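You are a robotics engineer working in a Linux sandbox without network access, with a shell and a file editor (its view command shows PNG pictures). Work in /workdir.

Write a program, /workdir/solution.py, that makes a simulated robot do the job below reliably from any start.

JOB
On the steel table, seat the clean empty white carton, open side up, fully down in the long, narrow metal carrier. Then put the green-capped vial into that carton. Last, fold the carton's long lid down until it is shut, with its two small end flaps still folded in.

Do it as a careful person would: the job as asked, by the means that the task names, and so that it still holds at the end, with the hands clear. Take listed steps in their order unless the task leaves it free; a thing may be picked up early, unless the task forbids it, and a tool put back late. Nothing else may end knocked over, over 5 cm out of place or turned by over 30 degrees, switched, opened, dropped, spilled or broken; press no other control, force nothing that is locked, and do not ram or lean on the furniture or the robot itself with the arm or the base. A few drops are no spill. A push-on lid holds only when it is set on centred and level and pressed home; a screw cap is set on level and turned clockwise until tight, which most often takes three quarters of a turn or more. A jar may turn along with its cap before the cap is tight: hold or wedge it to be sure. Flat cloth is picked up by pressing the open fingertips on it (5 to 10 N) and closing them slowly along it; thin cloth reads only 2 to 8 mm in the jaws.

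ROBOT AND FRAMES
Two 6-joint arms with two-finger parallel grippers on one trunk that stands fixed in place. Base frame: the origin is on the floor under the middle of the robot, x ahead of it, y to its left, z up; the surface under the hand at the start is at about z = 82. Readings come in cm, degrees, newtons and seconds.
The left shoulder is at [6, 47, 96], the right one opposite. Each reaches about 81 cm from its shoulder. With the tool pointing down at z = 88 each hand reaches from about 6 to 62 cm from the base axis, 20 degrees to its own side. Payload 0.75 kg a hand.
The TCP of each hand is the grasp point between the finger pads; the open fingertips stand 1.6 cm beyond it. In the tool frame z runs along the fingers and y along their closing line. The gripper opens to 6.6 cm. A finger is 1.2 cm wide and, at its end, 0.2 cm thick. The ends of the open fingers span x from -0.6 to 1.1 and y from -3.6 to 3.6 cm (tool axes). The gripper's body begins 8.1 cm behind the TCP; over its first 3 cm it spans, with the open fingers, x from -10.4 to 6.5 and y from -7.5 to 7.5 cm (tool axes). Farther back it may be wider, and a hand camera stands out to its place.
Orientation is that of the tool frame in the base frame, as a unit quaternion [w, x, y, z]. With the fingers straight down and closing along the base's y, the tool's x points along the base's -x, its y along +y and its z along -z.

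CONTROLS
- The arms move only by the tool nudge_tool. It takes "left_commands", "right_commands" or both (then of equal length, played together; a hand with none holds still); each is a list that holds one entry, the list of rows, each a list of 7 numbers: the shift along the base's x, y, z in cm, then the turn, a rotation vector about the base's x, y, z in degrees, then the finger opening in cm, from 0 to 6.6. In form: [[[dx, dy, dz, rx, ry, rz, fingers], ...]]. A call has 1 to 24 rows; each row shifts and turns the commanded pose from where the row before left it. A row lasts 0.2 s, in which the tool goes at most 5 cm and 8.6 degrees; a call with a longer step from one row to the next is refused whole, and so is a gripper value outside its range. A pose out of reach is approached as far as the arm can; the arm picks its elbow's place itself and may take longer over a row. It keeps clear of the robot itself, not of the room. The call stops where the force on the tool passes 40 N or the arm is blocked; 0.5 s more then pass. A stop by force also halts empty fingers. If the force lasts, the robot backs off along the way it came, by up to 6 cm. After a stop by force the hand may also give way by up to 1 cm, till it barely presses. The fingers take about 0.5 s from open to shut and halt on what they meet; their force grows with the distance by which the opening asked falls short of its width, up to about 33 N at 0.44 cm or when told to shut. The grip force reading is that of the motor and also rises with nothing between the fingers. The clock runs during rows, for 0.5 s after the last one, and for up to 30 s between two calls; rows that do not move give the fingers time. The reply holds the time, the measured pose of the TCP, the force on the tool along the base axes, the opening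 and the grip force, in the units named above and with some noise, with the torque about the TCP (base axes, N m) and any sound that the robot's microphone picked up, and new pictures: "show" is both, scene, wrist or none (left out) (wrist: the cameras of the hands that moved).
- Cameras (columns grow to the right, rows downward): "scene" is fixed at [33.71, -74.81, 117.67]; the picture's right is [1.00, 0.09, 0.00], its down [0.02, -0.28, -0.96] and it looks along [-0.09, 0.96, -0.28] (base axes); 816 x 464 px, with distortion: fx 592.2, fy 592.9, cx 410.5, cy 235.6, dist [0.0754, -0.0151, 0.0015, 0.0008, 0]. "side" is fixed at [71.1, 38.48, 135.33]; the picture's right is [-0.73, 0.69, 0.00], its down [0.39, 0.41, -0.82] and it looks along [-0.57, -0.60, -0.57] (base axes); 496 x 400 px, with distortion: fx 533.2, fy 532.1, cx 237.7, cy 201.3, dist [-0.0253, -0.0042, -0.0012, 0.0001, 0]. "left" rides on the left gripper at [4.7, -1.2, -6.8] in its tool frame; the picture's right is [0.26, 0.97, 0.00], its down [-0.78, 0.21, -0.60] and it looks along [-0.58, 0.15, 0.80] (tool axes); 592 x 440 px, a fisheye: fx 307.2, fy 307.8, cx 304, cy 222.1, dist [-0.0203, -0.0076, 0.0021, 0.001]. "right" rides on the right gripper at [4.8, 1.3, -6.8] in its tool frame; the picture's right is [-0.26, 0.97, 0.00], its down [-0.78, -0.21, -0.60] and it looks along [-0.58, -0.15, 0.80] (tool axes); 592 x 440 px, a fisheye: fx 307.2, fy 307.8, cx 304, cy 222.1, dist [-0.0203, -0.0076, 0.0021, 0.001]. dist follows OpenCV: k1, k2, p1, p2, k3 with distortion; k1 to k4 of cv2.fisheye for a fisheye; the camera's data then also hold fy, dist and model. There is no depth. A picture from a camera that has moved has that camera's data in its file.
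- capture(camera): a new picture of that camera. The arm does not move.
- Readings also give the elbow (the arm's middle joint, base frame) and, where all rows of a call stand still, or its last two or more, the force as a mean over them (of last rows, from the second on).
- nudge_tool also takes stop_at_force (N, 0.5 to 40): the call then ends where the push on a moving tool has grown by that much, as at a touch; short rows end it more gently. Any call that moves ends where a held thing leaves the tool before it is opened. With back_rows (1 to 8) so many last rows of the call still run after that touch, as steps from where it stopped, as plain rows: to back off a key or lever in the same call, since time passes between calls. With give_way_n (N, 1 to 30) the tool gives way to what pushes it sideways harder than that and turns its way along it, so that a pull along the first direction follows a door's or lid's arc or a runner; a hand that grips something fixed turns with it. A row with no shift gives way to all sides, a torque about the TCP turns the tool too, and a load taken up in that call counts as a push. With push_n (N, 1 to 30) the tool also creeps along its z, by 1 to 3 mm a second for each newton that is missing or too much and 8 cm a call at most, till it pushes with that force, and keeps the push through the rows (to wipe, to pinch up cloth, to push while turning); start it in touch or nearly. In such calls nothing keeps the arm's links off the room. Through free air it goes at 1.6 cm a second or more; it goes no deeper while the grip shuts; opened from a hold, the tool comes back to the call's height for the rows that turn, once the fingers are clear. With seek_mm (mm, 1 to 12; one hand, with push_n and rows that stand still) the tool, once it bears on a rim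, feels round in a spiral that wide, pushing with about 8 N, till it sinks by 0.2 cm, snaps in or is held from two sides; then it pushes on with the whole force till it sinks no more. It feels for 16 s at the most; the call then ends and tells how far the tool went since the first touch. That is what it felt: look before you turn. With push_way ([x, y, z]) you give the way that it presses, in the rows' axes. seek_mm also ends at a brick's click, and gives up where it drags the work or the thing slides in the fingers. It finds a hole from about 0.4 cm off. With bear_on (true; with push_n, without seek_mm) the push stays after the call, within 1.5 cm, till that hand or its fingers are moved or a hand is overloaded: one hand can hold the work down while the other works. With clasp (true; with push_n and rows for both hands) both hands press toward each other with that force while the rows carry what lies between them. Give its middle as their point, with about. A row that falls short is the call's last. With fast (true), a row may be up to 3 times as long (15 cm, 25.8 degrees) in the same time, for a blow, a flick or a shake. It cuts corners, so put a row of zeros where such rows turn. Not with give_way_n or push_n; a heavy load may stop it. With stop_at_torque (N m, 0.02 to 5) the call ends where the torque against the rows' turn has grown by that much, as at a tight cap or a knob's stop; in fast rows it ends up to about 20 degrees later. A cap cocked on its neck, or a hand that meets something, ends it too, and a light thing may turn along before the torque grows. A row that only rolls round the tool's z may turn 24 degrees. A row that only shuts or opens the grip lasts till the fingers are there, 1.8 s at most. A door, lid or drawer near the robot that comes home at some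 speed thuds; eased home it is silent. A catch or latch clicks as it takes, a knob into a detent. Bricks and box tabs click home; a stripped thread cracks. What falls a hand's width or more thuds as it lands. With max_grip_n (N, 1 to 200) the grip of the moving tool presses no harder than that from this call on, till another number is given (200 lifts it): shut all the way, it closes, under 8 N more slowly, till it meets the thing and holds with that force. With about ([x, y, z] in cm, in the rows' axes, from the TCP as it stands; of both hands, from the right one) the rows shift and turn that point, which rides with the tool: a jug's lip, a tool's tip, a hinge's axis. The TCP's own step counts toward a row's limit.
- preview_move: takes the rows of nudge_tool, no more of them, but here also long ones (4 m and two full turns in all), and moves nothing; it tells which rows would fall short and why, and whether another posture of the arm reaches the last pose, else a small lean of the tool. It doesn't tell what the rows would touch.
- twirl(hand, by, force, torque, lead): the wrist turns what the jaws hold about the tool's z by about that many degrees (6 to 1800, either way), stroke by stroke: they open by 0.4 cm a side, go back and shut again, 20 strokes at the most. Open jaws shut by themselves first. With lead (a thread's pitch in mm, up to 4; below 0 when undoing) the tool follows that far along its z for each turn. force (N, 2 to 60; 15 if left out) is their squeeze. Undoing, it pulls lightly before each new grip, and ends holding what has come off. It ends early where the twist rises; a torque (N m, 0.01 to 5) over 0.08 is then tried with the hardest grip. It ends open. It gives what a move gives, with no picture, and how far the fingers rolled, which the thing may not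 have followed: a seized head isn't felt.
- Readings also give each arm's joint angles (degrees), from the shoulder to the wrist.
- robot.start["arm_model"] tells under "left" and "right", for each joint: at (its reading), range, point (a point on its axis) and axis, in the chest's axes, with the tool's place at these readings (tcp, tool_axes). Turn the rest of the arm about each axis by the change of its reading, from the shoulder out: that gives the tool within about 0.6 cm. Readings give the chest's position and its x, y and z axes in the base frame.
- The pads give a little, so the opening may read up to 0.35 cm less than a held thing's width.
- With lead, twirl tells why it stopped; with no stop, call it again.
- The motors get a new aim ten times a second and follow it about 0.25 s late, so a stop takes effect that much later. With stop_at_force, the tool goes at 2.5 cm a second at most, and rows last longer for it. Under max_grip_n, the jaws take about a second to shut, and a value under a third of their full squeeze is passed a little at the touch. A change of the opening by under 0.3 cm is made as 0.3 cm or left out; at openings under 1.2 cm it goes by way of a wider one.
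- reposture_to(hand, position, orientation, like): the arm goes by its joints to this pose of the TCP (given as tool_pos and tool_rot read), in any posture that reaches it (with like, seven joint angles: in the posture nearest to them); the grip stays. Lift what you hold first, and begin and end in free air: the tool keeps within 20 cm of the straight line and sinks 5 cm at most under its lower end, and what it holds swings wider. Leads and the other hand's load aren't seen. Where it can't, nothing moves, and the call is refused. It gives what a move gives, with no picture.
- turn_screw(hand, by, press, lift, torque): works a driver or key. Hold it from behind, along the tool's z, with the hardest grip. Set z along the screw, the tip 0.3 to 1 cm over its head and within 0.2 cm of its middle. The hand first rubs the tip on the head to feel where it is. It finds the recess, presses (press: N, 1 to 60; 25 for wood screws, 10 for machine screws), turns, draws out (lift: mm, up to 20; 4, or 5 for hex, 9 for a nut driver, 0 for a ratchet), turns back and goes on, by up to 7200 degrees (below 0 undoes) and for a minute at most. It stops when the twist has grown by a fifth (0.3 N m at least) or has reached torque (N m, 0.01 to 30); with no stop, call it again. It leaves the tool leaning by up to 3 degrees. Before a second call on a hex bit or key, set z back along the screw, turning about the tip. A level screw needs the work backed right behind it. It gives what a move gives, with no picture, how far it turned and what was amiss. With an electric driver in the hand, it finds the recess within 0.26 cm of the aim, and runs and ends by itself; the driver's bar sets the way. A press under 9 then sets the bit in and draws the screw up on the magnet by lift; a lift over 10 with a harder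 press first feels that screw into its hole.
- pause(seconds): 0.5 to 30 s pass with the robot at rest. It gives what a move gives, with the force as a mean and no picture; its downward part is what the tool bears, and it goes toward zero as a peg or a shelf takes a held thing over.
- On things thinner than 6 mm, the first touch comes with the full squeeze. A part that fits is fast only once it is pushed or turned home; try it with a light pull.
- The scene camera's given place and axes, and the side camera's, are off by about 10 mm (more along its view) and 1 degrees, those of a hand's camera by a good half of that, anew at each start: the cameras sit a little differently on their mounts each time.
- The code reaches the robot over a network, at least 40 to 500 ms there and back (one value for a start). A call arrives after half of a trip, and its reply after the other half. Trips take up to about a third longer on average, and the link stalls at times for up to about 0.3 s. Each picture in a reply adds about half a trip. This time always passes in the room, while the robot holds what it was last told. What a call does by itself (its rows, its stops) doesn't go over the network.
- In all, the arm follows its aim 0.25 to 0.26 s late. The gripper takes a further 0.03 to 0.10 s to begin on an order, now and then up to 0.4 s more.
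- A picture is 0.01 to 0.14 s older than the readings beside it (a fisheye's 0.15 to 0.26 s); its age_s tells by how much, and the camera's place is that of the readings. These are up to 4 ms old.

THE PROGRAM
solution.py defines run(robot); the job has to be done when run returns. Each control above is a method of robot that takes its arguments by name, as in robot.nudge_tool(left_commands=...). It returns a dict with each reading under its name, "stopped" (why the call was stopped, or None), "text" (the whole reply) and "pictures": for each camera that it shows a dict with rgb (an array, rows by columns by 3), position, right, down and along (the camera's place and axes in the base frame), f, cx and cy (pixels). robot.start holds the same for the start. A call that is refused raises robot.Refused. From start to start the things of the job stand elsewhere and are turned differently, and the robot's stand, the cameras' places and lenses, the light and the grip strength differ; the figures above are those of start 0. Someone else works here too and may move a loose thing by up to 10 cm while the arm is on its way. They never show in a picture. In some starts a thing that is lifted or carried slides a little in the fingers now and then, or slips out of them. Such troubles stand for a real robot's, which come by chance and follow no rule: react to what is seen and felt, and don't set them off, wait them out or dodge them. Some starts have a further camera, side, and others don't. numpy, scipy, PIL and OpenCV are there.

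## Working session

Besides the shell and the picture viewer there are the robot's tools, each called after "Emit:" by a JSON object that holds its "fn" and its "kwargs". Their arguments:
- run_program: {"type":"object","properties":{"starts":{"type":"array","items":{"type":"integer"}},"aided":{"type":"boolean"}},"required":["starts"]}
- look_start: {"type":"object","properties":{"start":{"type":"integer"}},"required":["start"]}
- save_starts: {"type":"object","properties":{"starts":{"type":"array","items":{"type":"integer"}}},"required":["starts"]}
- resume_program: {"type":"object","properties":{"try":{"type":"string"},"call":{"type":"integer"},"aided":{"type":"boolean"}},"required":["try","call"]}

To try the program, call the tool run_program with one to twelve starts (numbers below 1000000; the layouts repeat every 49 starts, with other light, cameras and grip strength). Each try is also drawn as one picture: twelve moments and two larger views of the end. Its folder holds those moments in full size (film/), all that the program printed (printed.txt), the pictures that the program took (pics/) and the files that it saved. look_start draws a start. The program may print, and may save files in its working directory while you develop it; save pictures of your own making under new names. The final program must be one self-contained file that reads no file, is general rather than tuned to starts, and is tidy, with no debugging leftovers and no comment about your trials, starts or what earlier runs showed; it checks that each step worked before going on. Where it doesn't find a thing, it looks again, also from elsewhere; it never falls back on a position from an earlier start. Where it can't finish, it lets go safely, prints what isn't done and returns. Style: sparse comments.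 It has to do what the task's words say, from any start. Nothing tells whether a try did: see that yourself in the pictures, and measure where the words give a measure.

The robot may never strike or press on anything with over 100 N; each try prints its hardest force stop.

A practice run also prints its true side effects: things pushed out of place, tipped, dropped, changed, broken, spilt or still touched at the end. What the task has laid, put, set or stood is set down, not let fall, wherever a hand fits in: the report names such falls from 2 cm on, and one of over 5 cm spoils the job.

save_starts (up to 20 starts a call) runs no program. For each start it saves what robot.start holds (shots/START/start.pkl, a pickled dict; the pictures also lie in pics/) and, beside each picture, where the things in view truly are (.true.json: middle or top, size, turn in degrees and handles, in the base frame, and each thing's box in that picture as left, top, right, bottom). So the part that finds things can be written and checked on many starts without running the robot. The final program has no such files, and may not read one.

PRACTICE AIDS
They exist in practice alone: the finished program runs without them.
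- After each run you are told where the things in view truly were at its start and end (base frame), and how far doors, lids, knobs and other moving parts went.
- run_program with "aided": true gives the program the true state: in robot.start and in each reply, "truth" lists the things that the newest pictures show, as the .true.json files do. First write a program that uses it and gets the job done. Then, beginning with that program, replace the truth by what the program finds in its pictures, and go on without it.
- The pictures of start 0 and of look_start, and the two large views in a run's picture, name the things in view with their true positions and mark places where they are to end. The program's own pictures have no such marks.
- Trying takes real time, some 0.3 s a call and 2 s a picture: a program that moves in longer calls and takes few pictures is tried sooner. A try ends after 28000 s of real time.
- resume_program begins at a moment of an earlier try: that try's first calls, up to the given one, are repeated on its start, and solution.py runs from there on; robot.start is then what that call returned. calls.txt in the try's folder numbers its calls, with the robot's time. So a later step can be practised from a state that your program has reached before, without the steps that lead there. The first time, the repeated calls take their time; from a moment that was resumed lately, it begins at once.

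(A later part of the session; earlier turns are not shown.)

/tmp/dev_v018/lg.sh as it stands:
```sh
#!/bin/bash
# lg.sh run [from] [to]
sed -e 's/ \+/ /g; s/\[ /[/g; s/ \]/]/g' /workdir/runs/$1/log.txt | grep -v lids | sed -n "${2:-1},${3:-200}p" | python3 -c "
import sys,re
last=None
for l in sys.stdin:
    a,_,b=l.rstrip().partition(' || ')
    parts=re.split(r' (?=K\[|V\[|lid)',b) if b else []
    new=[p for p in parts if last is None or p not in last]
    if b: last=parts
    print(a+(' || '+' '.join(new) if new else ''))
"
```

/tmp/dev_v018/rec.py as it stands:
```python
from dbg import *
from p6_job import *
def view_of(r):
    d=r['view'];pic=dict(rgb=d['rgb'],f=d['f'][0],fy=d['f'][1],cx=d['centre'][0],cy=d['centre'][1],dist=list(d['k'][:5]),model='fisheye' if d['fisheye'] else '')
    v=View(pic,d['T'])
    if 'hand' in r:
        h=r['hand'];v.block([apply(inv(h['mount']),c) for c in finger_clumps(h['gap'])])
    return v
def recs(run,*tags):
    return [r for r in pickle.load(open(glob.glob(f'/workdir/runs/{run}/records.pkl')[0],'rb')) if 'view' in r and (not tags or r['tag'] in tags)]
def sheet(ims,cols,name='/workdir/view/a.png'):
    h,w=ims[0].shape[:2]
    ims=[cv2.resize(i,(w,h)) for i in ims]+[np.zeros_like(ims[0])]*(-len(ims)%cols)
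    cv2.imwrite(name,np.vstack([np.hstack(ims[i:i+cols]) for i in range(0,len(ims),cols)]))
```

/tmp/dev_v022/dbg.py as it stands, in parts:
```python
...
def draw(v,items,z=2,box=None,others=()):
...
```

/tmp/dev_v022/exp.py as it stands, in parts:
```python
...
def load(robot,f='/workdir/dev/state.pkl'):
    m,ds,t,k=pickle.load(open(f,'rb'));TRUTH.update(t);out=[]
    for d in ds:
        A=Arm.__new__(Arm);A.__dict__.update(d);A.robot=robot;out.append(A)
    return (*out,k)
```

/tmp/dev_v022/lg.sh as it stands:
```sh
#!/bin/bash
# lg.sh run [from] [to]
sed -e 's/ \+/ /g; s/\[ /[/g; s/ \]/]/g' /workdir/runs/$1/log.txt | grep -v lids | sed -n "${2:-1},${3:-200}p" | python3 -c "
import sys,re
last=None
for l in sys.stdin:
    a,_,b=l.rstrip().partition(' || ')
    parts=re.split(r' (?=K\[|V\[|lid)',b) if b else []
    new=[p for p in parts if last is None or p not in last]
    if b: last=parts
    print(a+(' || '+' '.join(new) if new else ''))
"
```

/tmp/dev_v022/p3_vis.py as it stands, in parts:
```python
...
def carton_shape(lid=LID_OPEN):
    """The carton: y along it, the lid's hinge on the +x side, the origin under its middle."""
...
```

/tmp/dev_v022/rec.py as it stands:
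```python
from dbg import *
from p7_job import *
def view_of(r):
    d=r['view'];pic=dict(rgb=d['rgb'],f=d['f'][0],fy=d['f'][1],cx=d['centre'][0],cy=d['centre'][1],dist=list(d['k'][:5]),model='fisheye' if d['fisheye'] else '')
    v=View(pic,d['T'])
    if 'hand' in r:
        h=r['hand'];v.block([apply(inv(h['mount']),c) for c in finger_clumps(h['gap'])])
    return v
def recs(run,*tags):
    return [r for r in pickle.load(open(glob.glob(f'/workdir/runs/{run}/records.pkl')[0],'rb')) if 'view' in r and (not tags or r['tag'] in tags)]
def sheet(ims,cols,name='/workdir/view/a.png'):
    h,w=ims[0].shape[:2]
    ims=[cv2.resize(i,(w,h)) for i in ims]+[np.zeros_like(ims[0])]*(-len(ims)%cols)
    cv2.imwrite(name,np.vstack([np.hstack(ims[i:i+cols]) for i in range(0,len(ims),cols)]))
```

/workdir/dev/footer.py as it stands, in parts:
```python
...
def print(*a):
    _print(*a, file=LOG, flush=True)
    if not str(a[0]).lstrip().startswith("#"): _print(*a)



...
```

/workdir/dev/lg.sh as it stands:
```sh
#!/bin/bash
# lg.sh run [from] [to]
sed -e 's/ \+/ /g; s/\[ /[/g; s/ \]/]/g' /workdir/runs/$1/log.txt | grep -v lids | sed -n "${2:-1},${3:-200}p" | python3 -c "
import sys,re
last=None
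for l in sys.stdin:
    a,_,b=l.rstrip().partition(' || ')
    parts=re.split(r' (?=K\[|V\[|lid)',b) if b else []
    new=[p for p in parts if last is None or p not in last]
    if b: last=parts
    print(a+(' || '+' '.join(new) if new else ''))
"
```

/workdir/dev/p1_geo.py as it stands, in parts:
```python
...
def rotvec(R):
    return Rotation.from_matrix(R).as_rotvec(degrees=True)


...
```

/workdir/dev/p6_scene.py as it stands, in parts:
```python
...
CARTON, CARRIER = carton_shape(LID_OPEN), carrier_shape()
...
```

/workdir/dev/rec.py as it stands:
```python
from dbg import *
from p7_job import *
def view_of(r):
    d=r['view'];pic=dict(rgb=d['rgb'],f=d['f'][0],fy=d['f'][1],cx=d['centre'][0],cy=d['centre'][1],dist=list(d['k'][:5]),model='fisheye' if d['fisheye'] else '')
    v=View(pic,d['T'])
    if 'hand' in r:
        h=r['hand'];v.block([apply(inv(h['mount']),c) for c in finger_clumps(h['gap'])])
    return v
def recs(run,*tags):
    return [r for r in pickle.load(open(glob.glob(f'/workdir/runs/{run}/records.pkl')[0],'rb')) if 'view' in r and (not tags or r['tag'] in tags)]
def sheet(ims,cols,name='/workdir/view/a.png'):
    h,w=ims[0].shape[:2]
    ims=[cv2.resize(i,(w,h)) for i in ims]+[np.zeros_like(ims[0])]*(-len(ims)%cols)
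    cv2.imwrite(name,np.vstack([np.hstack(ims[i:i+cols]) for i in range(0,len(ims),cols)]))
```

Emit:
{"fn": "run_program", "kwargs": {"starts": [117,126,129,130,111,119], "aided": true}}

```text
start 117: the program ran to its end; ended at 225 s after 151 calls; force stops 0; side effects: none; picture: runs/023_start117/film.png
truly, at the start (base frame, cm): empty carton middle [44.2, 23.7, 84.0], turned -13.0 degrees; carton carrier top [57.3, 3.9, 82.4], turned 82.0 degrees; green-capped vial middle [37.3, -13.8, 83.7], turned -90.0 degrees; empty carton top [44.2, 23.7, 82.2], turned -13.0 degrees; carton lid middle [47.2, 23.0, 87.6], turned to 130.3 degrees (shut 0.0, open 165.0); flip-off cap middle [37.3, -13.8, 85.6], turned -90.0 degrees; rear dust flap middle [45.2, 28.1, 86.1], turned to -0.0 degrees (shut 0.0, open 150.0); front dust flap middle [43.3, 19.3, 86.1], turned to -0.0 degrees (shut 0.0, open 150.0); front dust flap middle [52.9, 22.0, 87.3], turned to 112.0 degrees (shut 0.0, open 150.0); packed vial middle [54.9, 23.0, 84.1], turned 153.0 degrees; packed vial middle [55.1, 21.3, 84.1], turned -75.0 degrees; sample box lid middle [59.1, 45.0, 86.8], turned to -0.0 degrees (shut 0.0, open 115.0); tool drawer middle [33.7, -11.8, 70.0], slid to 0.0 (shut 0.0, open 30.0); packed vial middle [57.0, 23.2, 84.1], turned 81.0 degrees; packed vial middle [57.2, 21.5, 84.1], turned -37.0 degrees; carton carrier middle [57.3, 3.9, 83.8], turned 82.0 degrees
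truly, at the end (base frame, cm): empty carton middle [57.2, 3.8, 84.4], turned -100.0 degrees; carton carrier top [57.1, 3.9, 82.4], turned 82.0 degrees; green-capped vial middle [57.0, 4.2, 84.3], turned -98.0 degrees; empty carton top [57.2, 3.8, 82.6], turned -100.0 degrees; carton lid middle [57.2, 3.8, 86.6], turned to -0.0 degrees (shut 0.0, open 165.0); start button middle [50.7, -50.5, 88.2], slid to -0.0 (shut 0.0, open 0.4); stop button middle [50.7, -57.4, 88.2], slid to -0.0 (shut 0.0, open 0.4); front dust flap middle [52.9, 22.0, 87.3], turned to 112.0 degrees (shut 0.0, open 150.0); front dust flap middle [53.9, 56.1, 87.3], turned to 112.0 degrees (shut 0.0, open 150.0); power switch middle [58.7, -50.5, 88.8], turned to 90.0 degrees (shut 0.0, open 90.0); sample box lid middle [59.1, 45.0, 86.8], turned to -0.0 degrees (shut 0.0, open 115.0); packed vial middle [54.9, 23.0, 84.1], turned 153.0 degrees; packed vial middle [55.1, 21.3, 84.1], turned -75.0 degrees; reject tray middle [60.3, -38.5, 84.2], turned -93.0 degrees; lidded sample box middle [59.3, 45.0, 84.3], turned -94.0 degrees; packed vial middle [57.0, 23.2, 84.1], turned 81.0 degrees
truly, parts that move: carton lid turns from 0 (shut) to 165 (open) degrees: 130.3 at the start, -0 to 131.4 on the way, -0 at the end; rear dust flap turns from 0 (shut) to 150 (open) degrees: -0 at the start, -0 to -0 on the way, -0 at the end; front dust flap turns from 0 (shut) to 150 (open) degrees: -0 at the start, -0 to -0 on the way, -0 at the end; front dust flap turns from 0 (shut) to 150 (open) degrees: 112 at the start, 112 to 112 on the way, 112 at the end; sample box lid turns from 0 (shut) to 115 (open) degrees: -0 at the start, -0 to -0 on the way, -0 at the end; tool drawer slides from 0 (shut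) to 300 (open) mm: 0 at the start, 0 to 0 on the way, 0 at the end; front dust flap turns from 0 (shut) to 150 (open) degrees: 112 at the start, 112 to 112 on the way, 112 at the end; carton drawer slides from 0 (shut) to 300 (open) mm: 0 at the start, 0 to 0 on the way, 0 at the end
The carton is seated, holds the vial and is shut.
final rel [-0.09 -0.11  0.35] lid -0.0 vial tilt 0

start 126: the program ran to its end; ended at 385 s after 301 calls; force stops 0; side effects: none; picture: runs/023_start126/film.png
truly, at the start (base frame, cm): empty carton middle [53.5, 16.4, 84.0], turned -89.0 degrees; carton carrier top [37.4, 8.8, 82.4], turned -141.0 degrees; green-capped vial middle [33.1, -13.8, 83.7], turned -90.0 degrees; empty carton top [53.5, 16.4, 82.2], turned -89.0 degrees; carton lid middle [53.6, 13.3, 87.6], turned to 130.3 degrees (shut 0.0, open 165.0); flip-off cap middle [33.1, -13.8, 85.6], turned -90.0 degrees; carton carrier middle [37.4, 8.8, 83.8], turned -141.0 degrees; front dust flap middle [48.7, 22.0, 87.3], turned to 112.0 degrees (shut 0.0, open 150.0); front dust flap middle [49.0, 16.3, 86.1], turned to -0.0 degrees (shut 0.0, open 150.0); packed vial middle [50.7, 23.0, 84.1], turned 153.0 degrees; packed vial middle [50.9, 21.3, 84.1], turned -75.0 degrees; carton lid middle [55.3, 19.5, 87.7], turned to 125.0 degrees (shut 0.0, open 165.0); packed vial middle [52.8, 23.2, 84.1], turned 81.0 degrees; packed vial middle [53.0, 21.5, 84.1], turned -37.0 degrees; packed vial middle [55.0, 23.3, 84.1], turned 39.0 degrees; packed vial middle [55.1, 21.6, 84.1], turned 126.0 degrees
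truly, at the end (base frame, cm): empty carton middle [34.7, 7.3, 84.4], turned 40.0 degrees; carton carrier top [37.0, 9.3, 82.4], turned -140.0 degrees; green-capped vial middle [35.3, 8.0, 84.3], turned -65.0 degrees; empty carton top [34.7, 7.3, 82.6], turned 40.0 degrees; carton lid middle [37.6, 9.6, 87.1], turned to 165.0 degrees (shut 0.0, open 165.0); front dust flap middle [48.7, 22.0, 87.3], turned to 112.0 degrees (shut 0.0, open 150.0); rear dust flap middle [31.9, 10.8, 86.5], turned to -0.0 degrees (shut 0.0, open 150.0); sample box lid middle [54.9, 45.0, 86.8], turned to -0.0 degrees (shut 0.0, open 115.0); packed vial middle [50.7, 23.0, 84.1], turned 153.0 degrees; start button middle [55.7, -50.5, 88.2], slid to -0.0 (shut 0.0, open 0.4); packed vial middle [50.9, 21.3, 84.1], turned -75.0 degrees; flip-off cap middle [35.3, 8.0, 86.2], turned -65.0 degrees; lidded sample box middle [55.1, 45.0, 84.3], turned -94.0 degrees; packed vial middle [52.8, 23.2, 84.1], turned 81.0 degrees; carton carrier middle [37.0, 9.3, 83.8], turned -140.0 degrees; reject tray middle [56.1, -38.5, 84.2], turned -93.0 degrees
truly, parts that move: carton lid turns from 0 (shut) to 165 (open) degrees: 130.3 at the start, 130.3 to 130.3 on the way, 130.3 at the end; front dust flap turns from 0 (shut) to 150 (open) degrees: 112 at the start, 112 to 112 on the way, 112 at the end; front dust flap turns from 0 (shut) to 150 (open) degrees: -0 at the start, -0 to -0 on the way, -0 at the end; carton lid turns from 0 (shut) to 165 (open) degrees: 125 at the start, 125 to 125 on the way, 125 at the end; carton lid turns from 0 (shut) to 165 (open) degrees: 130.3 at the start, 130.3 to 165 on the way, 165 at the end; sample box lid turns from 0 (shut) to 115 (open) degrees: -0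 at the start, -0 to -0 on the way, -0 at the end; tool drawer slides from 0 (shut) to 300 (open) mm: 0 at the start, 0 to 0 on the way, 0 at the end; start button slides from 0 (shut) to 4 (open) mm: -0 at the start, -0 to -0 on the way, -0 at the end
Trouble in seating the carton in the carrier: the carton isn't in the hand.
Trouble in seating the carton in the carrier: the carton's lid is in the way.
Trouble in seating the carton in the carrier: the carton's lid is in the way.
Trouble in putting the vial into the carton: the vial is no longer where it was.
Trouble in seating the carton in the carrier: the carton's lid is in the way.
Trouble in seating the carton in the carrier: the carton's lid is in the way.
Trouble in seating the carton in the carrier: the carton's lid is in the way.
Not done: seating the carton in the carrier.
final rel [3.05 0.05 0.35] lid 165.0 vial tilt 0

start 129: the program ran to its end; ended at 411 s after 290 calls; force stops 0; side effects: none; picture: runs/023_start129/film.png
truly, at the start (base frame, cm): empty carton middle [42.1, 6.4, 84.0], turned -174.0 degrees; carton carrier top [60.3, 2.7, 82.4], turned 32.0 degrees; green-capped vial middle [42.1, -18.8, 83.7], turned -90.0 degrees; empty carton top [42.1, 6.4, 82.2], turned -174.0 degrees; carton lid middle [39.0, 6.1, 87.6], turned to 130.3 degrees (shut 0.0, open 165.0); front dust flap middle [41.6, 10.9, 86.1], turned to -0.0 degrees (shut 0.0, open 150.0); flip-off cap middle [42.1, -18.8, 85.6], turned -90.0 degrees; rear dust flap middle [42.5, 1.9, 86.1], turned to -0.0 degrees (shut 0.0, open 150.0); front dust flap middle [57.7, 17.0, 87.3], turned to 112.0 degrees (shut 0.0, open 150.0); tool drawer middle [38.7, -16.8, 70.0], slid to 0.0 (shut 0.0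, open 30.0); packed vial middle [59.9, 16.3, 84.1], turned -75.0 degrees; packed vial middle [59.7, 18.0, 84.1], turned 153.0 degrees; carton lid middle [64.3, 14.5, 87.7], turned to 125.0 degrees (shut 0.0, open 165.0); packed vial middle [62.0, 16.5, 84.1], turned -37.0 degrees; packed vial middle [61.8, 18.2, 84.1], turned 81.0 degrees; carton drawer middle [38.7, 26.4, 70.0], slid to 0.0 (shut 0.0, open 30.0)
truly, at the end (base frame, cm): empty carton middle [59.9, 2.5, 84.4], turned -150.0 degrees; green-capped vial middle [58.9, 3.8, 84.3], turned -60.0 degrees; carton lid middle [59.9, 2.5, 86.6], turned to 0.0 degrees (shut 0.0, open 165.0); start button middle [55.7, -55.5, 88.2], slid to -0.0 (shut 0.0, open 0.4); front dust flap middle [58.7, 51.1, 87.3], turned to 112.0 degrees (shut 0.0, open 150.0); carton drawer middle [38.7, 26.4, 70.0], slid to 0.0 (shut 0.0, open 30.0); stop button middle [55.7, -62.4, 88.2], slid to -0.0 (shut 0.0, open 0.4); sample box lid middle [63.9, 40.0, 86.8], turned to -0.0 degrees (shut 0.0, open 115.0); front dust flap middle [57.7, 17.0, 87.3], turned to 112.0 degrees (shut 0.0, open 150.0); carton lid middle [65.1, 48.2, 87.7], turned to 125.0 degrees (shut 0.0, open 165.0); lidded sample box middle [64.1, 40.0, 84.3], turned -94.0 degrees; tool drawer middle [38.7, -16.8, 70.0], slid to 0.0 (shut 0.0, open 30.0); power switch middle [63.7, -55.5, 88.8], turned to 90.0 degrees (shut 0.0, open 90.0); sample drawer middle [38.7, -59.9, 70.0], slid to 0.0 (shut 0.0, open 30.0); reject tray middle [65.1, -43.5, 84.2], turned -93.0 degrees; packed vial middle [59.7, 18.0, 84.1], turned 153.0 degrees
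truly, parts that move: carton lid turns from 0 (shut) to 165 (open) degrees: 130.3 at the start, 130.3 to 130.3 on the way, 130.3 at the end; front dust flap turns from 0 (shut) to 150 (open) degrees: -0 at the start, -0 to -0 on the way, -0 at the end; rear dust flap turns from 0 (shut) to 150 (open) degrees: -0 at the start, -0 to -0 on the way, -0 at the end; front dust flap turns from 0 (shut) to 150 (open) degrees: 112 at the start, 112 to 112 on the way, 112 at the end; tool drawer slides from 0 (shut) to 300 (open) mm: 0 at the start, 0 to 0 on the way, 0 at the end; carton lid turns from 0 (shut) to 165 (open) degrees: 125 at the start, 125 to 125 on the way, 125 at the end; carton drawer slides from 0 (shut) to 300 (open) mm: 0 at the start, 0 to 0 on the way, 0 at the end; front dust flap turns from 0 (shut) to 150 (open) degrees: 112 at the start, 112 to 112 on the way, 112 at the end
Trouble in seating the carton in the carrier: a place is out of reach.
Trouble in seating the carton in the carrier: the carrier was moved.
The carton is seated, holds the vial and is shut.
final rel [-0.45  0.04  0.35] lid 0.0 vial tilt 0

start 130: the program ran to its end; ended at 303 s after 206 calls; force stops 0; side effects: none; picture: runs/023_start130/film.png
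truly, at the start (base frame, cm): empty carton middle [48.9, 12.3, 84.0], turned 100.0 degrees; carton carrier top [55.1, 1.7, 82.4], turned -80.0 degrees; green-capped vial middle [44.3, -18.8, 83.7], turned -90.0 degrees; empty carton top [48.9, 12.3, 82.2], turned 100.0 degrees; carton lid middle [48.3, 15.4, 87.6], turned to 130.3 degrees (shut 0.0, open 165.0); rear dust flap middle [44.5, 11.5, 86.1], turned to -0.0 degrees (shut 0.0, open 150.0); flip-off cap middle [44.3, -18.8, 85.6], turned -90.0 degrees; front dust flap middle [53.3, 13.2, 86.1], turned to -0.0 degrees (shut 0.0, open 150.0); front dust flap middle [59.9, 17.0, 87.3], turned to 112.0 degrees (shut 0.0, open 150.0); carton carrier middle [55.1, 1.7, 83.8], turned -80.0 degrees; packed vial middle [61.9, 18.0, 84.1], turned 153.0 degrees; packed vial middle [62.1, 16.3, 84.1], turned -75.0 degrees; carton lid middle [66.5, 14.5, 87.7], turned to 125.0 degrees (shut 0.0, open 165.0); carton drawer middle [38.7, 26.4, 70.0], slid to 0.0 (shut 0.0, open 30.0); packed vial middle [64.0, 18.2, 84.1], turned 81.0 degrees; packed vial middle [64.2, 16.5, 84.1], turned -37.0 degrees
truly, at the end (base frame, cm): empty carton middle [54.9, 1.8, 84.4], turned -81.0 degrees; carton carrier top [54.8, 1.7, 82.4], turned -80.0 degrees; green-capped vial middle [55.3, 1.3, 84.3], turned -100.0 degrees; empty carton top [54.9, 1.8, 82.6], turned -81.0 degrees; carton lid middle [54.9, 1.8, 86.6], turned to -0.0 degrees (shut 0.0, open 165.0); start button middle [55.7, -55.5, 88.2], slid to -0.0 (shut 0.0, open 0.4); carton drawer middle [38.7, 26.4, 70.0], slid to 0.0 (shut 0.0, open 30.0); front dust flap middle [60.9, 51.1, 87.3], turned to 112.0 degrees (shut 0.0, open 150.0); front dust flap middle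 [59.9, 17.0, 87.3], turned to 112.0 degrees (shut 0.0, open 150.0); sample box lid middle [66.1, 40.0, 86.8], turned to -0.0 degrees (shut 0.0, open 115.0); tool drawer middle [38.7, -16.8, 70.0], slid to 0.0 (shut 0.0, open 30.0); power switch middle [63.7, -55.5, 88.8], turned to 90.0 degrees (shut 0.0, open 90.0); kitchen scale tare button middle [42.4, 74.5, 87.9], slid to -0.0 (shut 0.0, open 0.2); sample drawer middle [38.7, -59.9, 70.0], slid to 0.0 (shut 0.0, open 30.0); lidded sample box middle [66.3, 40.0, 84.3], turned -94.0 degrees; carton lid middle [67.3, 48.2, 87.7], turned to 125.0 degrees (shut 0.0, open 165.0)
truly, parts that move: carton lid turns from 0 (shut) to 165 (open) degrees: 130.3 at the start, 130.3 to 130.3 on the way, 130.3 at the end; rear dust flap turns from 0 (shut) to 150 (open) degrees: -0 at the start, -0 to -0 on the way, -0 at the end; front dust flap turns from 0 (shut) to 150 (open) degrees: -0 at the start, -0 to -0 on the way, -0 at the end; front dust flap turns from 0 (shut) to 150 (open) degrees: 112 at the start, 112 to 112 on the way, 112 at the end; carton lid turns from 0 (shut) to 165 (open) degrees: 125 at the start, 125 to 125 on the way, 125 at the end; carton drawer slides from 0 (shut) to 300 (open) mm: 0 at the start, 0 to 0 on the way, 0 at the end; carton lid turns from 0 (shut) to 165 (open) degrees: 130.3 at the start, 130.3 to 133.2 on the way, 133.2 at the end; front dust flap turns from 0 (shut) to 150 (open) degrees: 112 at the start, 112 to 112 on the way, 112 at the end
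The carton is seated, holds the vial and is shut.
final rel [-0.08  0.12  0.35] lid -0.0 vial tilt 0

start 111: the program ran to its end; ended at 217 s after 148 calls; force stops 0; side effects: none; picture: runs/023_start111/film.png
truly, at the start (base frame, cm): empty carton middle [34.0, 10.6, 84.0], turned 29.0 degrees; carton carrier top [43.9, -0.4, 82.4], turned -90.0 degrees; green-capped vial middle [38.2, -18.8, 83.7], turned -90.0 degrees; empty carton top [34.0, 10.6, 82.2], turned 29.0 degrees; carton lid middle [36.7, 12.1, 87.6], turned to 130.3 degrees (shut 0.0, open 165.0); rear dust flap middle [31.9, 14.6, 86.1], turned to -0.0 degrees (shut 0.0, open 150.0); front dust flap middle [36.2, 6.7, 86.1], turned to -0.0 degrees (shut 0.0, open 150.0); flip-off cap middle [38.2, -18.8, 85.6], turned -90.0 degrees; carton carrier middle [43.9, -0.4, 83.8], turned -90.0 degrees; front dust flap middle [53.8, 17.0, 87.3], turned to 112.0 degrees (shut 0.0, open 150.0); packed vial middle [55.8, 18.0, 84.1], turned 153.0 degrees; packed vial middle [56.0, 16.3, 84.1], turned -75.0 degrees; tool drawer middle [33.7, -16.8, 70.0], slid to 0.0 (shut 0.0, open 30.0); carton lid middle [60.4, 14.5, 87.7], turned to 125.0 degrees (shut 0.0, open 165.0); packed vial middle [57.9, 18.2, 84.1], turned 81.0 degrees; packed vial middle [58.1, 16.5, 84.1], turned -37.0 degrees
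truly, at the end (base frame, cm): empty carton middle [43.7, -0.6, 84.4], turned -90.0 degrees; carton carrier top [43.5, -0.5, 82.4], turned -90.0 degrees; green-capped vial middle [43.5, -0.3, 84.3], turned -47.0 degrees; empty carton top [43.7, -0.6, 82.6], turned -90.0 degrees; carton lid middle [43.7, -0.6, 86.6], turned to -0.0 degrees (shut 0.0, open 165.0); start button middle [50.7, -55.5, 88.2], slid to -0.0 (shut 0.0, open 0.4); front dust flap middle [54.8, 51.1, 87.3], turned to 112.0 degrees (shut 0.0, open 150.0); sample box lid middle [60.0, 40.0, 86.8], turned to -0.0 degrees (shut 0.0, open 115.0); stop button middle [50.7, -62.4, 88.2], slid to -0.0 (shut 0.0, open 0.4); front dust flap middle [53.8, 17.0, 87.3], turned to 112.0 degrees (shut 0.0, open 150.0); carton lid middle [61.2, 48.2, 87.7], turned to 125.0 degrees (shut 0.0, open 165.0); lidded sample box middle [60.2, 40.0, 84.3], turned -94.0 degrees; power switch middle [58.7, -55.5, 88.8], turned to 90.0 degrees (shut 0.0, open 90.0); reject tray middle [61.2, -43.5, 84.2], turned -93.0 degrees; packed vial middle [55.8, 18.0, 84.1], turned 153.0 degrees; vial rack middle [61.2, -32.5, 82.9], turned -90.0 degrees
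truly, parts that move: carton lid turns from 0 (shut) to 165 (open) degrees: 130.3 at the start, 130.3 to 130.3 on the way, 130.3 at the end; rear dust flap turns from 0 (shut) to 150 (open) degrees: -0 at the start, -0 to -0 on the way, -0 at the end; front dust flap turns from 0 (shut) to 150 (open) degrees: -0 at the start, -0 to -0 on the way, -0 at the end; front dust flap turns from 0 (shut) to 150 (open) degrees: 112 at the start, 112 to 112 on the way, 112 at the end; tool drawer slides from 0 (shut) to 300 (open) mm: 0 at the start, 0 to 0 on the way, 0 at the end; carton lid turns from 0 (shut) to 165 (open) degrees: 125 at the start, 125 to 125 on the way, 125 at the end; front dust flap turns from 0 (shut) to 150 (open) degrees: 112 at the start, 112 to 112 on the way, 112 at the end; sample box lid turns from 0 (shut) to 115 (open) degrees: -0 at the start, -0 to -0 on the way, -0 at the end
The carton is seated, holds the vial and is shut.
final rel [0.1  0.2  0.35] lid -0.0 vial tilt 0

start 119: the program ran to its end; ended at 267 s after 138 calls; force stops 0; side effects: none; picture: runs/023_start119/film.png
truly, at the start (base frame, cm): empty carton middle [41.8, 15.3, 84.0], turned -4.0 degrees; carton carrier top [40.7, -8.3, 82.4], turned 75.0 degrees; green-capped vial middle [38.7, -23.8, 83.7], turned -90.0 degrees; empty carton top [41.8, 15.3, 82.2], turned -4.0 degrees; carton lid middle [44.9, 15.1, 87.6], turned to 130.3 degrees (shut 0.0, open 165.0); carton carrier middle [40.7, -8.3, 83.8], turned 75.0 degrees; rear dust flap middle [42.1, 19.8, 86.1], turned to -0.0 degrees (shut 0.0, open 150.0); front dust flap middle [41.6, 10.8, 86.1], turned to -0.0 degrees (shut 0.0, open 150.0); flip-off cap middle [38.7, -23.8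, 85.6], turned -90.0 degrees; front dust flap middle [54.3, 12.0, 87.3], turned to 112.0 degrees (shut 0.0, open 150.0); packed vial middle [56.3, 13.0, 84.1], turned 153.0 degrees; sample box lid middle [60.5, 35.0, 86.8], turned to -0.0 degrees (shut 0.0, open 115.0); packed vial middle [56.5, 11.3, 84.1], turned -75.0 degrees; front dust flap middle [55.3, 46.1, 87.3], turned to 112.0 degrees (shut 0.0, open 150.0); packed vial middle [58.4, 13.2, 84.1], turned 81.0 degrees; tool drawer middle [33.7, -21.8, 70.0], slid to 0.0 (shut 0.0, open 30.0)
truly, at the end (base frame, cm): empty carton middle [41.0, -8.2, 84.4], turned -105.0 degrees; carton carrier top [40.7, -8.3, 82.4], turned 75.0 degrees; green-capped vial middle [41.0, -8.3, 84.3], turned -59.0 degrees; empty carton top [41.0, -8.2, 82.6], turned -105.0 degrees; carton lid middle [41.0, -8.2, 86.6], turned to -0.0 degrees (shut 0.0, open 165.0); front dust flap middle [55.3, 46.1, 87.3], turned to 112.0 degrees (shut 0.0, open 150.0); start button middle [50.7, -60.5, 88.2], slid to -0.0 (shut 0.0, open 0.4); kitchen scale tare button middle [37.4, 69.5, 87.9], slid to -0.0 (shut 0.0, open 0.2); front dust flap middle [36.6, -7.1, 86.5], turned to -0.0 degrees (shut 0.0, open 150.0); sample box lid middle [60.5, 35.0, 86.8], turned to -0.0 degrees (shut 0.0, open 115.0); flip-off cap middle [41.0, -8.3, 86.2], turned -59.0 degrees; carton lid middle [61.7, 43.2, 87.7], turned to 125.0 degrees (shut 0.0, open 165.0); rear dust flap middle [45.3, -9.5, 86.5], turned to -0.0 degrees (shut 0.0, open 150.0); lidded sample box middle [60.7, 35.0, 84.3], turned -94.0 degrees; carton carrier middle [40.7, -8.3, 83.8], turned 75.0 degrees; tool drawer middle [33.7, -21.8, 70.0], slid to 0.0 (shut 0.0, open 30.0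)
truly, parts that move: carton lid turns from 0 (shut) to 165 (open) degrees: 130.3 at the start, 130.3 to 131 on the way, 131 at the end; rear dust flap turns from 0 (shut) to 150 (open) degrees: -0 at the start, -0 to -0 on the way, -0 at the end; front dust flap turns from 0 (shut) to 150 (open) degrees: -0 at the start, -0 to -0 on the way, -0 at the end; front dust flap turns from 0 (shut) to 150 (open) degrees: 112 at the start, 112 to 112 on the way, 112 at the end; sample box lid turns from 0 (shut) to 115 (open) degrees: -0 at the start, -0 to -0 on the way, -0 at the end; front dust flap turns from 0 (shut) to 150 (open) degrees: 112 at the start, 112 to 112 on the way, 112 at the end; tool drawer slides from 0 (shut) to 300 (open) mm: 0 at the start, 0 to 0 on the way, 0 at the end; carton lid turns from 0 (shut) to 165 (open) degrees: 130.3 at the start, 130.3 to 130.3 on the way, 130.3 at the end
The carton is seated, holds the vial and is shut.
final rel [ 0.17 -0.26  0.35] lid -0.0 vial tilt 0
```

```bash
cd /workdir && bash dev/lg.sh 023_start126 1 75 | grep -v holding | cut -c1-210
```

```text
#8 STEP survey
#13 recognise K [37.8 9.3 81.7] y-144 t3.4 score=0.69 lid=130 || C[53.5 16.4 82.] y-89 t0 K[37.4 8.8] V[33.1 -13.8 83.7] t0 lid130.3
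#18 recognise C [53.7 16.3 82.3] y-92 t2.0 score=0.83 lid=130
#18 STEP seat_carton
#18 leg left c18.3 t54 direct=False
#18 sight cost=0.0 strain=0.02
#23 recognise C [54.1 14.9 83.1] y-90 t1.5 score=0.76 lid=130
#26 refine C [53.5 15.8 82.1] y-90 t1.7 score=0.73
#32 held gap 0.00 score=0.7 slip=[0.54 -0.29 0.42] || C[53.6 13.5 85.2] y-89 t5 lid135.5
#35 held gap 0.00 score=0.49 slip=[0.34 -0.43 1.14] || C[46.1 15.5 88.2] y-98 t11 lid140.3
Trouble in seating the carton in the carrier: the carton isn't in the hand.
#35 STEP survey
#40 recognise K [37.3 8.6 80.8] y-144 t0.4 score=0.7 lid=130 || C[44.5 14.5 82.] y-94 t0 lid143.6
#45 recognise C [44.6 15.4 82.5] y-97 t12.6 score=0.77 lid=15
#45 STEP seat_carton
Trouble in seating the carton in the carrier: the carton's lid is in the way.
#45 STEP survey
#50 recognise K [37.3 5.7 83.3] y-144 t13.1 score=0.72 lid=15
#55 recognise C [45.1 14.6 81.] y-97 t1.3 score=0.74 lid=15
#55 STEP seat_carton
Trouble in seating the carton in the carrier: the carton's lid is in the way.
#55 STEP survey
#60 recognise K [37.4 8.5 83.] y-145 t0.9 score=0.71 lid=15
#65 recognise C [44.6 14.4 82.] y-97 t1.7 score=0.87 lid=140
#65 STEP seat_carton
#65 leg left c1.5 t10 direct=True
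#65 sight cost=0.0 strain=0.0
#70 recognise K [37.5 8.4 82.2] y-144 t1.1 score=0.67 lid=140
#75 refine K [37.6 8.6 82.] y-144 t1.2 score=0.66
#75 sight cost=0.0 strain=0.76
#81 recognise C [44.6 14.9 81.9] y-97 t2.0 score=0.85 lid=140
#84 refine C [44.4 14.5 82.1] y-98 t1.3 score=0.86
#90 held gap 0.04 score=0.76 slip=[0.16 -0.07 1.09] || C[44.6 14.7 85.] y-94 t1 lid143.9
#94 mark [37.1 10.2 82.7] y-140 t0.5 score=0.69 here=0.66 || C[37. 8.7 90.] y39 t0 rel[0.37 -0.17 8.05] 0 lid144.0
#94 mark [36.7 8.6 82.2] y-140 t0.7 score=0.74 here=0.63
#97 held gap 0.04 score=0.75 slip=[0.06 0.09 2.21] || C[37.3 8.6 87.4] y40 t7 rel[0.2 0.09 5.45] 1
#103 inserted gap 0.04 err=[-0.07 0.12 -0.04] || C[36.9 8.8 82.4] y40 t0 rel[0.41 0.18 0.35] 0 K[37.1 9.2] lid144.1
#105 held gap 0.04 score=0.79 slip=[0.23 -0.14 0.66]
#109 sight cost=0.0 strain=0.0
#112 seated [37.3 9.2 82.] y-143 t0.9 rel=[0.39 0.16 0.08] s=[0.74 0.87 0.04 0.57] lid=145
#112 STEP load_vial
#120 vial cap=[32.44 -12.74 85.8]
#120 leg right c2.5 t30 direct=True
#120 sight cost=0.0 strain=0.0
#125 seated [36.1 10.2 82.6] y-142 t3.9 rel=[0.28 0.18 0.46] s=[0.81 0.79 0.01 0.14] lid=145
#131 vial cap=[32.51 -13.28 83.11]
#131 lying middle=[34.06 -12.72 83.11] yaw=20.04
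Trouble in putting the vial into the carton: the vial is no longer where it was.
#132 STEP survey
#140 seated [36.9 8.8 81.9] y-144 t0.7 rel=[0.44 0.19 -0.15] s=[0.69 0.83 0.02 0.27] lid=145
#143 seated [36.8 9. 82.] y-144 t0.5 rel=[0.4 0.32 -0.] s=[0.69 0.83 0.04 0.36] lid=145
#143 STEP load_vial
#151 vial cap=[32.86 -13.25 84.97]
#151 leg right c2.0 t30 direct=True
#151 sight cost=0.0 strain=0.01
#156 seated [36.4 9.5 81.7] y-142 t2.2 rel=[0.46 0.23 0.99] s=[0.81 0.83 0.03 0.3] lid=140
#162 vial cap=[32.69 -13.09 85.04]
#165 vial cap=[32.53 -13.2 85.55]
#172 refine C [36.6 9.5 82.3] y38 t0.8 score=0.79
#174 lowered gap 1.44 err=[-0.08 -0.02 -0.06] || V[36.9 8.8 84.7] t1
#178 sight cost=0.0 strain=0.0 || V[36.9 8.8 84.3] t0
#181 seated [36.8 9.7 82.] y-142 t0.1 rel=[0.46 0.19 0.54] s=[0.77 0.82 0.03 0.07] lid=140
#181 inside at=[-0.37 0.06 3.59]
#181 STEP fold_lid
#181 sight cost=0.0 strain=0.0
#189 seated [36.7 8.9 82.1] y-145 t3.0 rel=[0.3 0.18 1.01] s=[0.78 0.85 0.01 0.2] lid=140
#192 refine C [37.3 9.2 82.3] y35 t0.1 score=0.87
#196 astride at=[1.03 0.03 3.15] || C[36.4 8.3 82.4] y40 t2 rel[1.11 0.24 0.45] 0 V[36.3 8.3 84.3] t2 lid147.6
#203 squeezed middle=0.3 at=[0.36 0.05 2.9] || C[35.5 7.7 82.4] y41 t0 rel[2.19 0.12 0.35] 1 V[36.1 8.5 84.3] t0 lid138.4
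```

```bash
cd /workdir && bash dev/lg.sh 023_start129 1 200 | grep -E 'STEP|Trouble|mark|leg|insert|astride|squeez|shut|lowered|sight' | cut -c1-200; for s in 117 130 111 119; do bash dev/lg.sh 023_start$s | grep -E 'mark|astride|squeez' | cut -c1-170; done
```

```text
#8 STEP survey
#18 STEP seat_carton
#18 leg left c18.6 t35 direct=True
#18 sight cost=0.0 strain=0.01
#28 sight cost=0.0 strain=0.08
#44 mark [59.6 3.4 82.] y32 t0.9 score=0.79 here=0.75 || C[60.3 2.9 87.9] y-148 t1 rel[0.11 0.17 5.85] 0
#44 mark [60. 1.7 82.8] y31 t0.8 score=0.76 here=0.45
Trouble in seating the carton in the carrier: a place is out of reach.
#58 STEP survey
#68 STEP seat_carton
#68 leg left c22.6 t40 direct=True
#68 sight cost=0.0 strain=0.03
#78 sight cost=0.0 strain=0.12
#97 mark [59.7 3.1 82.3] y32 t2.1 score=0.78 here=0.66 || C[60.4 2.7 88.4] y-148 t1 rel[0.08 -0.05 6.35] 0
#97 mark [60. 1.7 82.7] y31 t0.9 score=0.77 here=0.44
Trouble in seating the carton in the carrier: the carrier was moved.
#110 STEP survey
#120 STEP seat_carton
#120 leg left c18.1 t35 direct=True
#120 sight cost=0.0 strain=0.01
#130 sight cost=0.0 strain=0.08
#146 mark [59.6 3.4 82.] y32 t0.9 score=0.77 here=0.72 || C[60.2 2.7 88.2] y-148 t1 rel[-0.08 0.05 6.25] 0 lid133.2
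#146 mark [60. 1.7 82.7] y31 t1.0 score=0.76 here=0.47
#153 inserted gap 0.03 err=[-0.06 -0.02 -0.] || C[60.2 2.6 82.4] y-148 t0 rel[-0.14 -0.03 0.35] 0 lid133.3
#159 sight cost=0.0 strain=0.01 || C[60.1 2.7 82.4] y-149 t0 rel[-0.17 0.11 0.35] -1
#164 STEP load_vial
#172 leg right c17.2 t0 direct=False
#192 STEP load_vial
#197 leg left c11.4 t35 direct=True
#200 sight cost=0.0 strain=0.01
#228 lowered gap 1.46 err=[0.07 -0.03 0.24] || V[58.8 3.9 87.3] t1
#231 sight cost=0.0 strain=0.01 || V[58.9 3.9 84.3] t0
#236 STEP fold_lid
#236 sight cost=0.0 strain=0.07
#245 astride at=[0.95 -0.03 3.07] || C[60.1 2.6 82.4] y-149 t0 rel[-0.22 0.02 0.35] -1 V[58.8 3.9 84.3] t0
#249 squeezed middle=-0.11 at=[-0.12 0.03 3.07] || C[59.9 2.5 82.4] y-149 t0 rel[-0.45 0.04 0.35] -1 V[58.8 3.8 84.3] t0 lid100.8
#258 sight cost=0.0 strain=0.07 || lid-0.0
#263 shut lid=0 error=0.77
#263 STEP fold_lid
#263 sight cost=0.0 strain=0.03
#273 astride at=[0.81 -2.05 2.99]
#280 squeezed middle=-0.64 at=[-0.64 -1.97 3.35] || V[58.9 3.8 84.3] t0 lid0.0
#282 sight cost=0.0 strain=0.03 || C[59.9 2.5 82.4] y-150 t0 rel[-0.45 0.04 0.35] -2
#287 shut lid=0 error=0.72
The carton is seated, holds the vial and is shut.
#48 mark [55. 3.7 82.7] y80 t1.5 score=0.53 here=0.54 || C[57.7 3.6 90.] y-97 t1 rel[-0.24 -0.44 7.95] 1 lid131.3
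#48 mark [57.2 4. 81.2] y82 t1.3 score=0.6 here=0.55
#127 astride at=[0.91 -3.03 3.37] || V[57.1 3.9 84.3] t0 lid132.1
#134 squeezed middle=-0.41 at=[-0.17 -2.77 3.25] || C[57.2 3.6 82.4] y-99 t0 rel[-0.28 -0.14 0.35] -1 V[57. 4. 84.3] t0 lid99.1
#81 mark [56.5 1.3 83.9] y-79 t0.5 score=0.83 here=0.65 || C[55. 1.8 89.4] y-80 t0 rel[-0.12 -0.08 7.45] 0 lid133.0
#81 mark [55.2 1.8 82.1] y-81 t1.2 score=0.74 here=0.75
#184 astride at=[0.91 -3.04 3.01] || C[54.8 2.2 82.4] y-81 t0 rel[-0.49 0.09 0.35] -1 V[55.4 1.5 84.3] t0 lid132.0
#188 squeezed middle=0.21 at=[0.15 -3.17 2.98] || C[54.9 2. 82.4] y-81 t0 rel[-0.28 0.15 0.35] -1 lid97.9
#54 mark [41.9 -1. 82.8] y-88 t1.3 score=0.79 here=0.65 || C[43.7 -0.4 87.8] y-91 t0 rel[0. -0.2 5.75] -1 lid130.5
#54 mark [43.5 -0.8 82.2] y-89 t2.0 score=0.73 here=0.73
#124 astride at=[1. -0.06 2.96] || lid130.4
#131 squeezed middle=0.05 at=[0.26 0. 2.78] || C[43.6 -0.6 82.4] y-90 t0 rel[0.1 0.1 0.35] 0 V[43.4 -0.4 84.3] t0 lid99.5
#49 mark [41.4 -6.3 82.8] y73 t1.6 score=0.78 here=0.77 || C[40.5 -8.3 88.4] y-105 t1 rel[-0.05 0.19 6.35] 0 lid130.8
#49 mark [39.8 -8.1 81.9] y74 t1.7 score=0.75 here=0.53
#116 astride at=[0.8 -0.07 3.04] || C[41. -8.2 82.4] y-105 t0 rel[0.17 -0.26 0.35] 0 V[41. -8.2 84.3] t0
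#123 squeezed middle=0.17 at=[0.22 -0.03 3.06] || C[40.9 -8.3 82.4] y-105 t0 rel[0.05 -0.19 0.35] 0 V[41. -8.3 84.3] t0 lid101.0
```

```bash
cd /workdir/dev && cat > t20.py <<'E'
from rec import *
import builtins;builtins.log=lambda *a,**k:None
R=recs('023_start126');ims=[]
for r in R:
    if r['n'] in(45,55,131,35,125,32) and r['tag'] in('recognise','vial','held','seated'):
        v=view_of(r)
        it=[(carton_shape(r['lid']),r['T'])] if r['tag']=='recognise' else [(CARTON,r['hand']['T']@inv(r['grip']))] if r['tag']=='held' else []
        ims.append(draw(v,it,1))
sheet(ims,3)
for r in pickle.load(open('/workdir/runs/023_start126/records.pkl','rb')):
    if r['tag']=='lids' and r['n'] in(45,55,65): print(r['n'],r['scores'])
T=pickle.load(open('/workdir/runs/023_start129/trace.pkl','rb'))
for n,name,o,t,h in T[40:50]: print(n,name,o['left_joint angles'],o['left_tool_pos'],h[0][2].round(1),rotvec(h[0][1]).round(1),h[0][3].round(1))
E
python t20.py; cd ..; bash dev/lg.sh 023_start129 1 22 | cut -c1-150
```

```text
45 [0.69 0.7  0.72 0.77 0.7  0.71 0.65 0.67 0.65 0.62 0.6  0.56 0.61 0.62 0.59 0.66 0.57 0.57 0.59 0.57 0.57 0.58 0.58 0.59 0.59 0.64 0.72 0.73 0.7  0.59 0.6  0.58 0.66 0.74]
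55 [0.72 0.77 0.76 0.74 0.71 0.7  0.68 0.65 0.55 0.58 0.55 0.53 0.5  0.54 0.54 0.53 0.53 0.55 0.64 0.54 0.52 0.51 0.51 0.51 0.51 0.5  0.53 0.54 0.53 0.74 0.68 0.63 0.61 0.58]
65 [0.78 0.78 0.77 0.75 0.71 0.7  0.72 0.61 0.66 0.58 0.6  0.58 0.6  0.61 0.61 0.63 0.73 0.75 0.64 0.64 0.63 0.63 0.63 0.63 0.63 0.63 0.66 0.68 0.87 0.85 0.7  0.63 0.59 0.63]
#8 STEP survey
#13 recognise K [60.3 1.7 83.3] y30 t3.3 score=0.71 lid=130 || C[42.1 6.4 82.] y-174 t0 K[60.3 2.7] V[42.1 -18.8 83.7] t0 lid130.3
#18 recognise C [41.1 5.3 81.5] y-175 t2.4 score=0.78 lid=130
#18 STEP seat_carton
#18 leg left c18.6 t35 direct=True
#18 sight cost=0.0 strain=0.01
#23 recognise K [60.5 3.7 82.3] y32 t3.3 score=0.83 lid=130
#28 refine K [60.2 2.2 82.1] y30 t0.6 score=0.75
#28 sight cost=0.0 strain=0.08
#33 recognise C [42.2 6.4 81.9] y-173 t0.3 score=0.76 lid=130
#36 refine C [42.1 6.3 82.] y-173 t0.4 score=0.83
#41 held gap 0.03 score=0.68 slip=[-0.1 -0.1 0.58] || C[42. 6.4 84.9] y-174 t0 lid130.7
#41 holding gap 0.03
#44 mark [59.6 3.4 82.] y32 t0.9 score=0.79 here=0.75 || C[60.3 2.9 87.9] y-148 t1 rel[0.11 0.17 5.85] 0
#44 mark [60. 1.7 82.8] y31 t0.8 score=0.76 here=0.45
Trouble in seating the carton in the carrier: a place is out of reach.
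#46 held gap 0.03 score=0.68 slip=[-0.12 -0.16 0.79] || C[60.4 2.9 88.2] y-148 t1 rel[0.19 0.12 6.15] 0
#46 holding gap 0.03
#51 held gap 0.03 score=0.66 slip=[-0.1 -0.1 0.58] || C[41.9 6.5 87.9] y-174 t1 lid130.8
#51 holding gap 0.03
#58 STEP survey
#63 recognise K [59.7 1.9 81.9] y30 t1.3 score=0.7 lid=130 || C[41.9 6.3 82.] y-174 t0 lid130.9Traceback (most recent call last):
  File "/workdir/dev/t20.py", line 13, in <module>
    for n,name,o,t,h in T[40:50]: print(n,name,o['left_joint angles'],o['left_tool_pos'],h[0][2].round(1),rotvec(h[0][1]).round(1),h[0][3].round(1))
                                               ~^^^^^^^^^^^^^^^^^^^^^
KeyError: 'left_joint angles'
```

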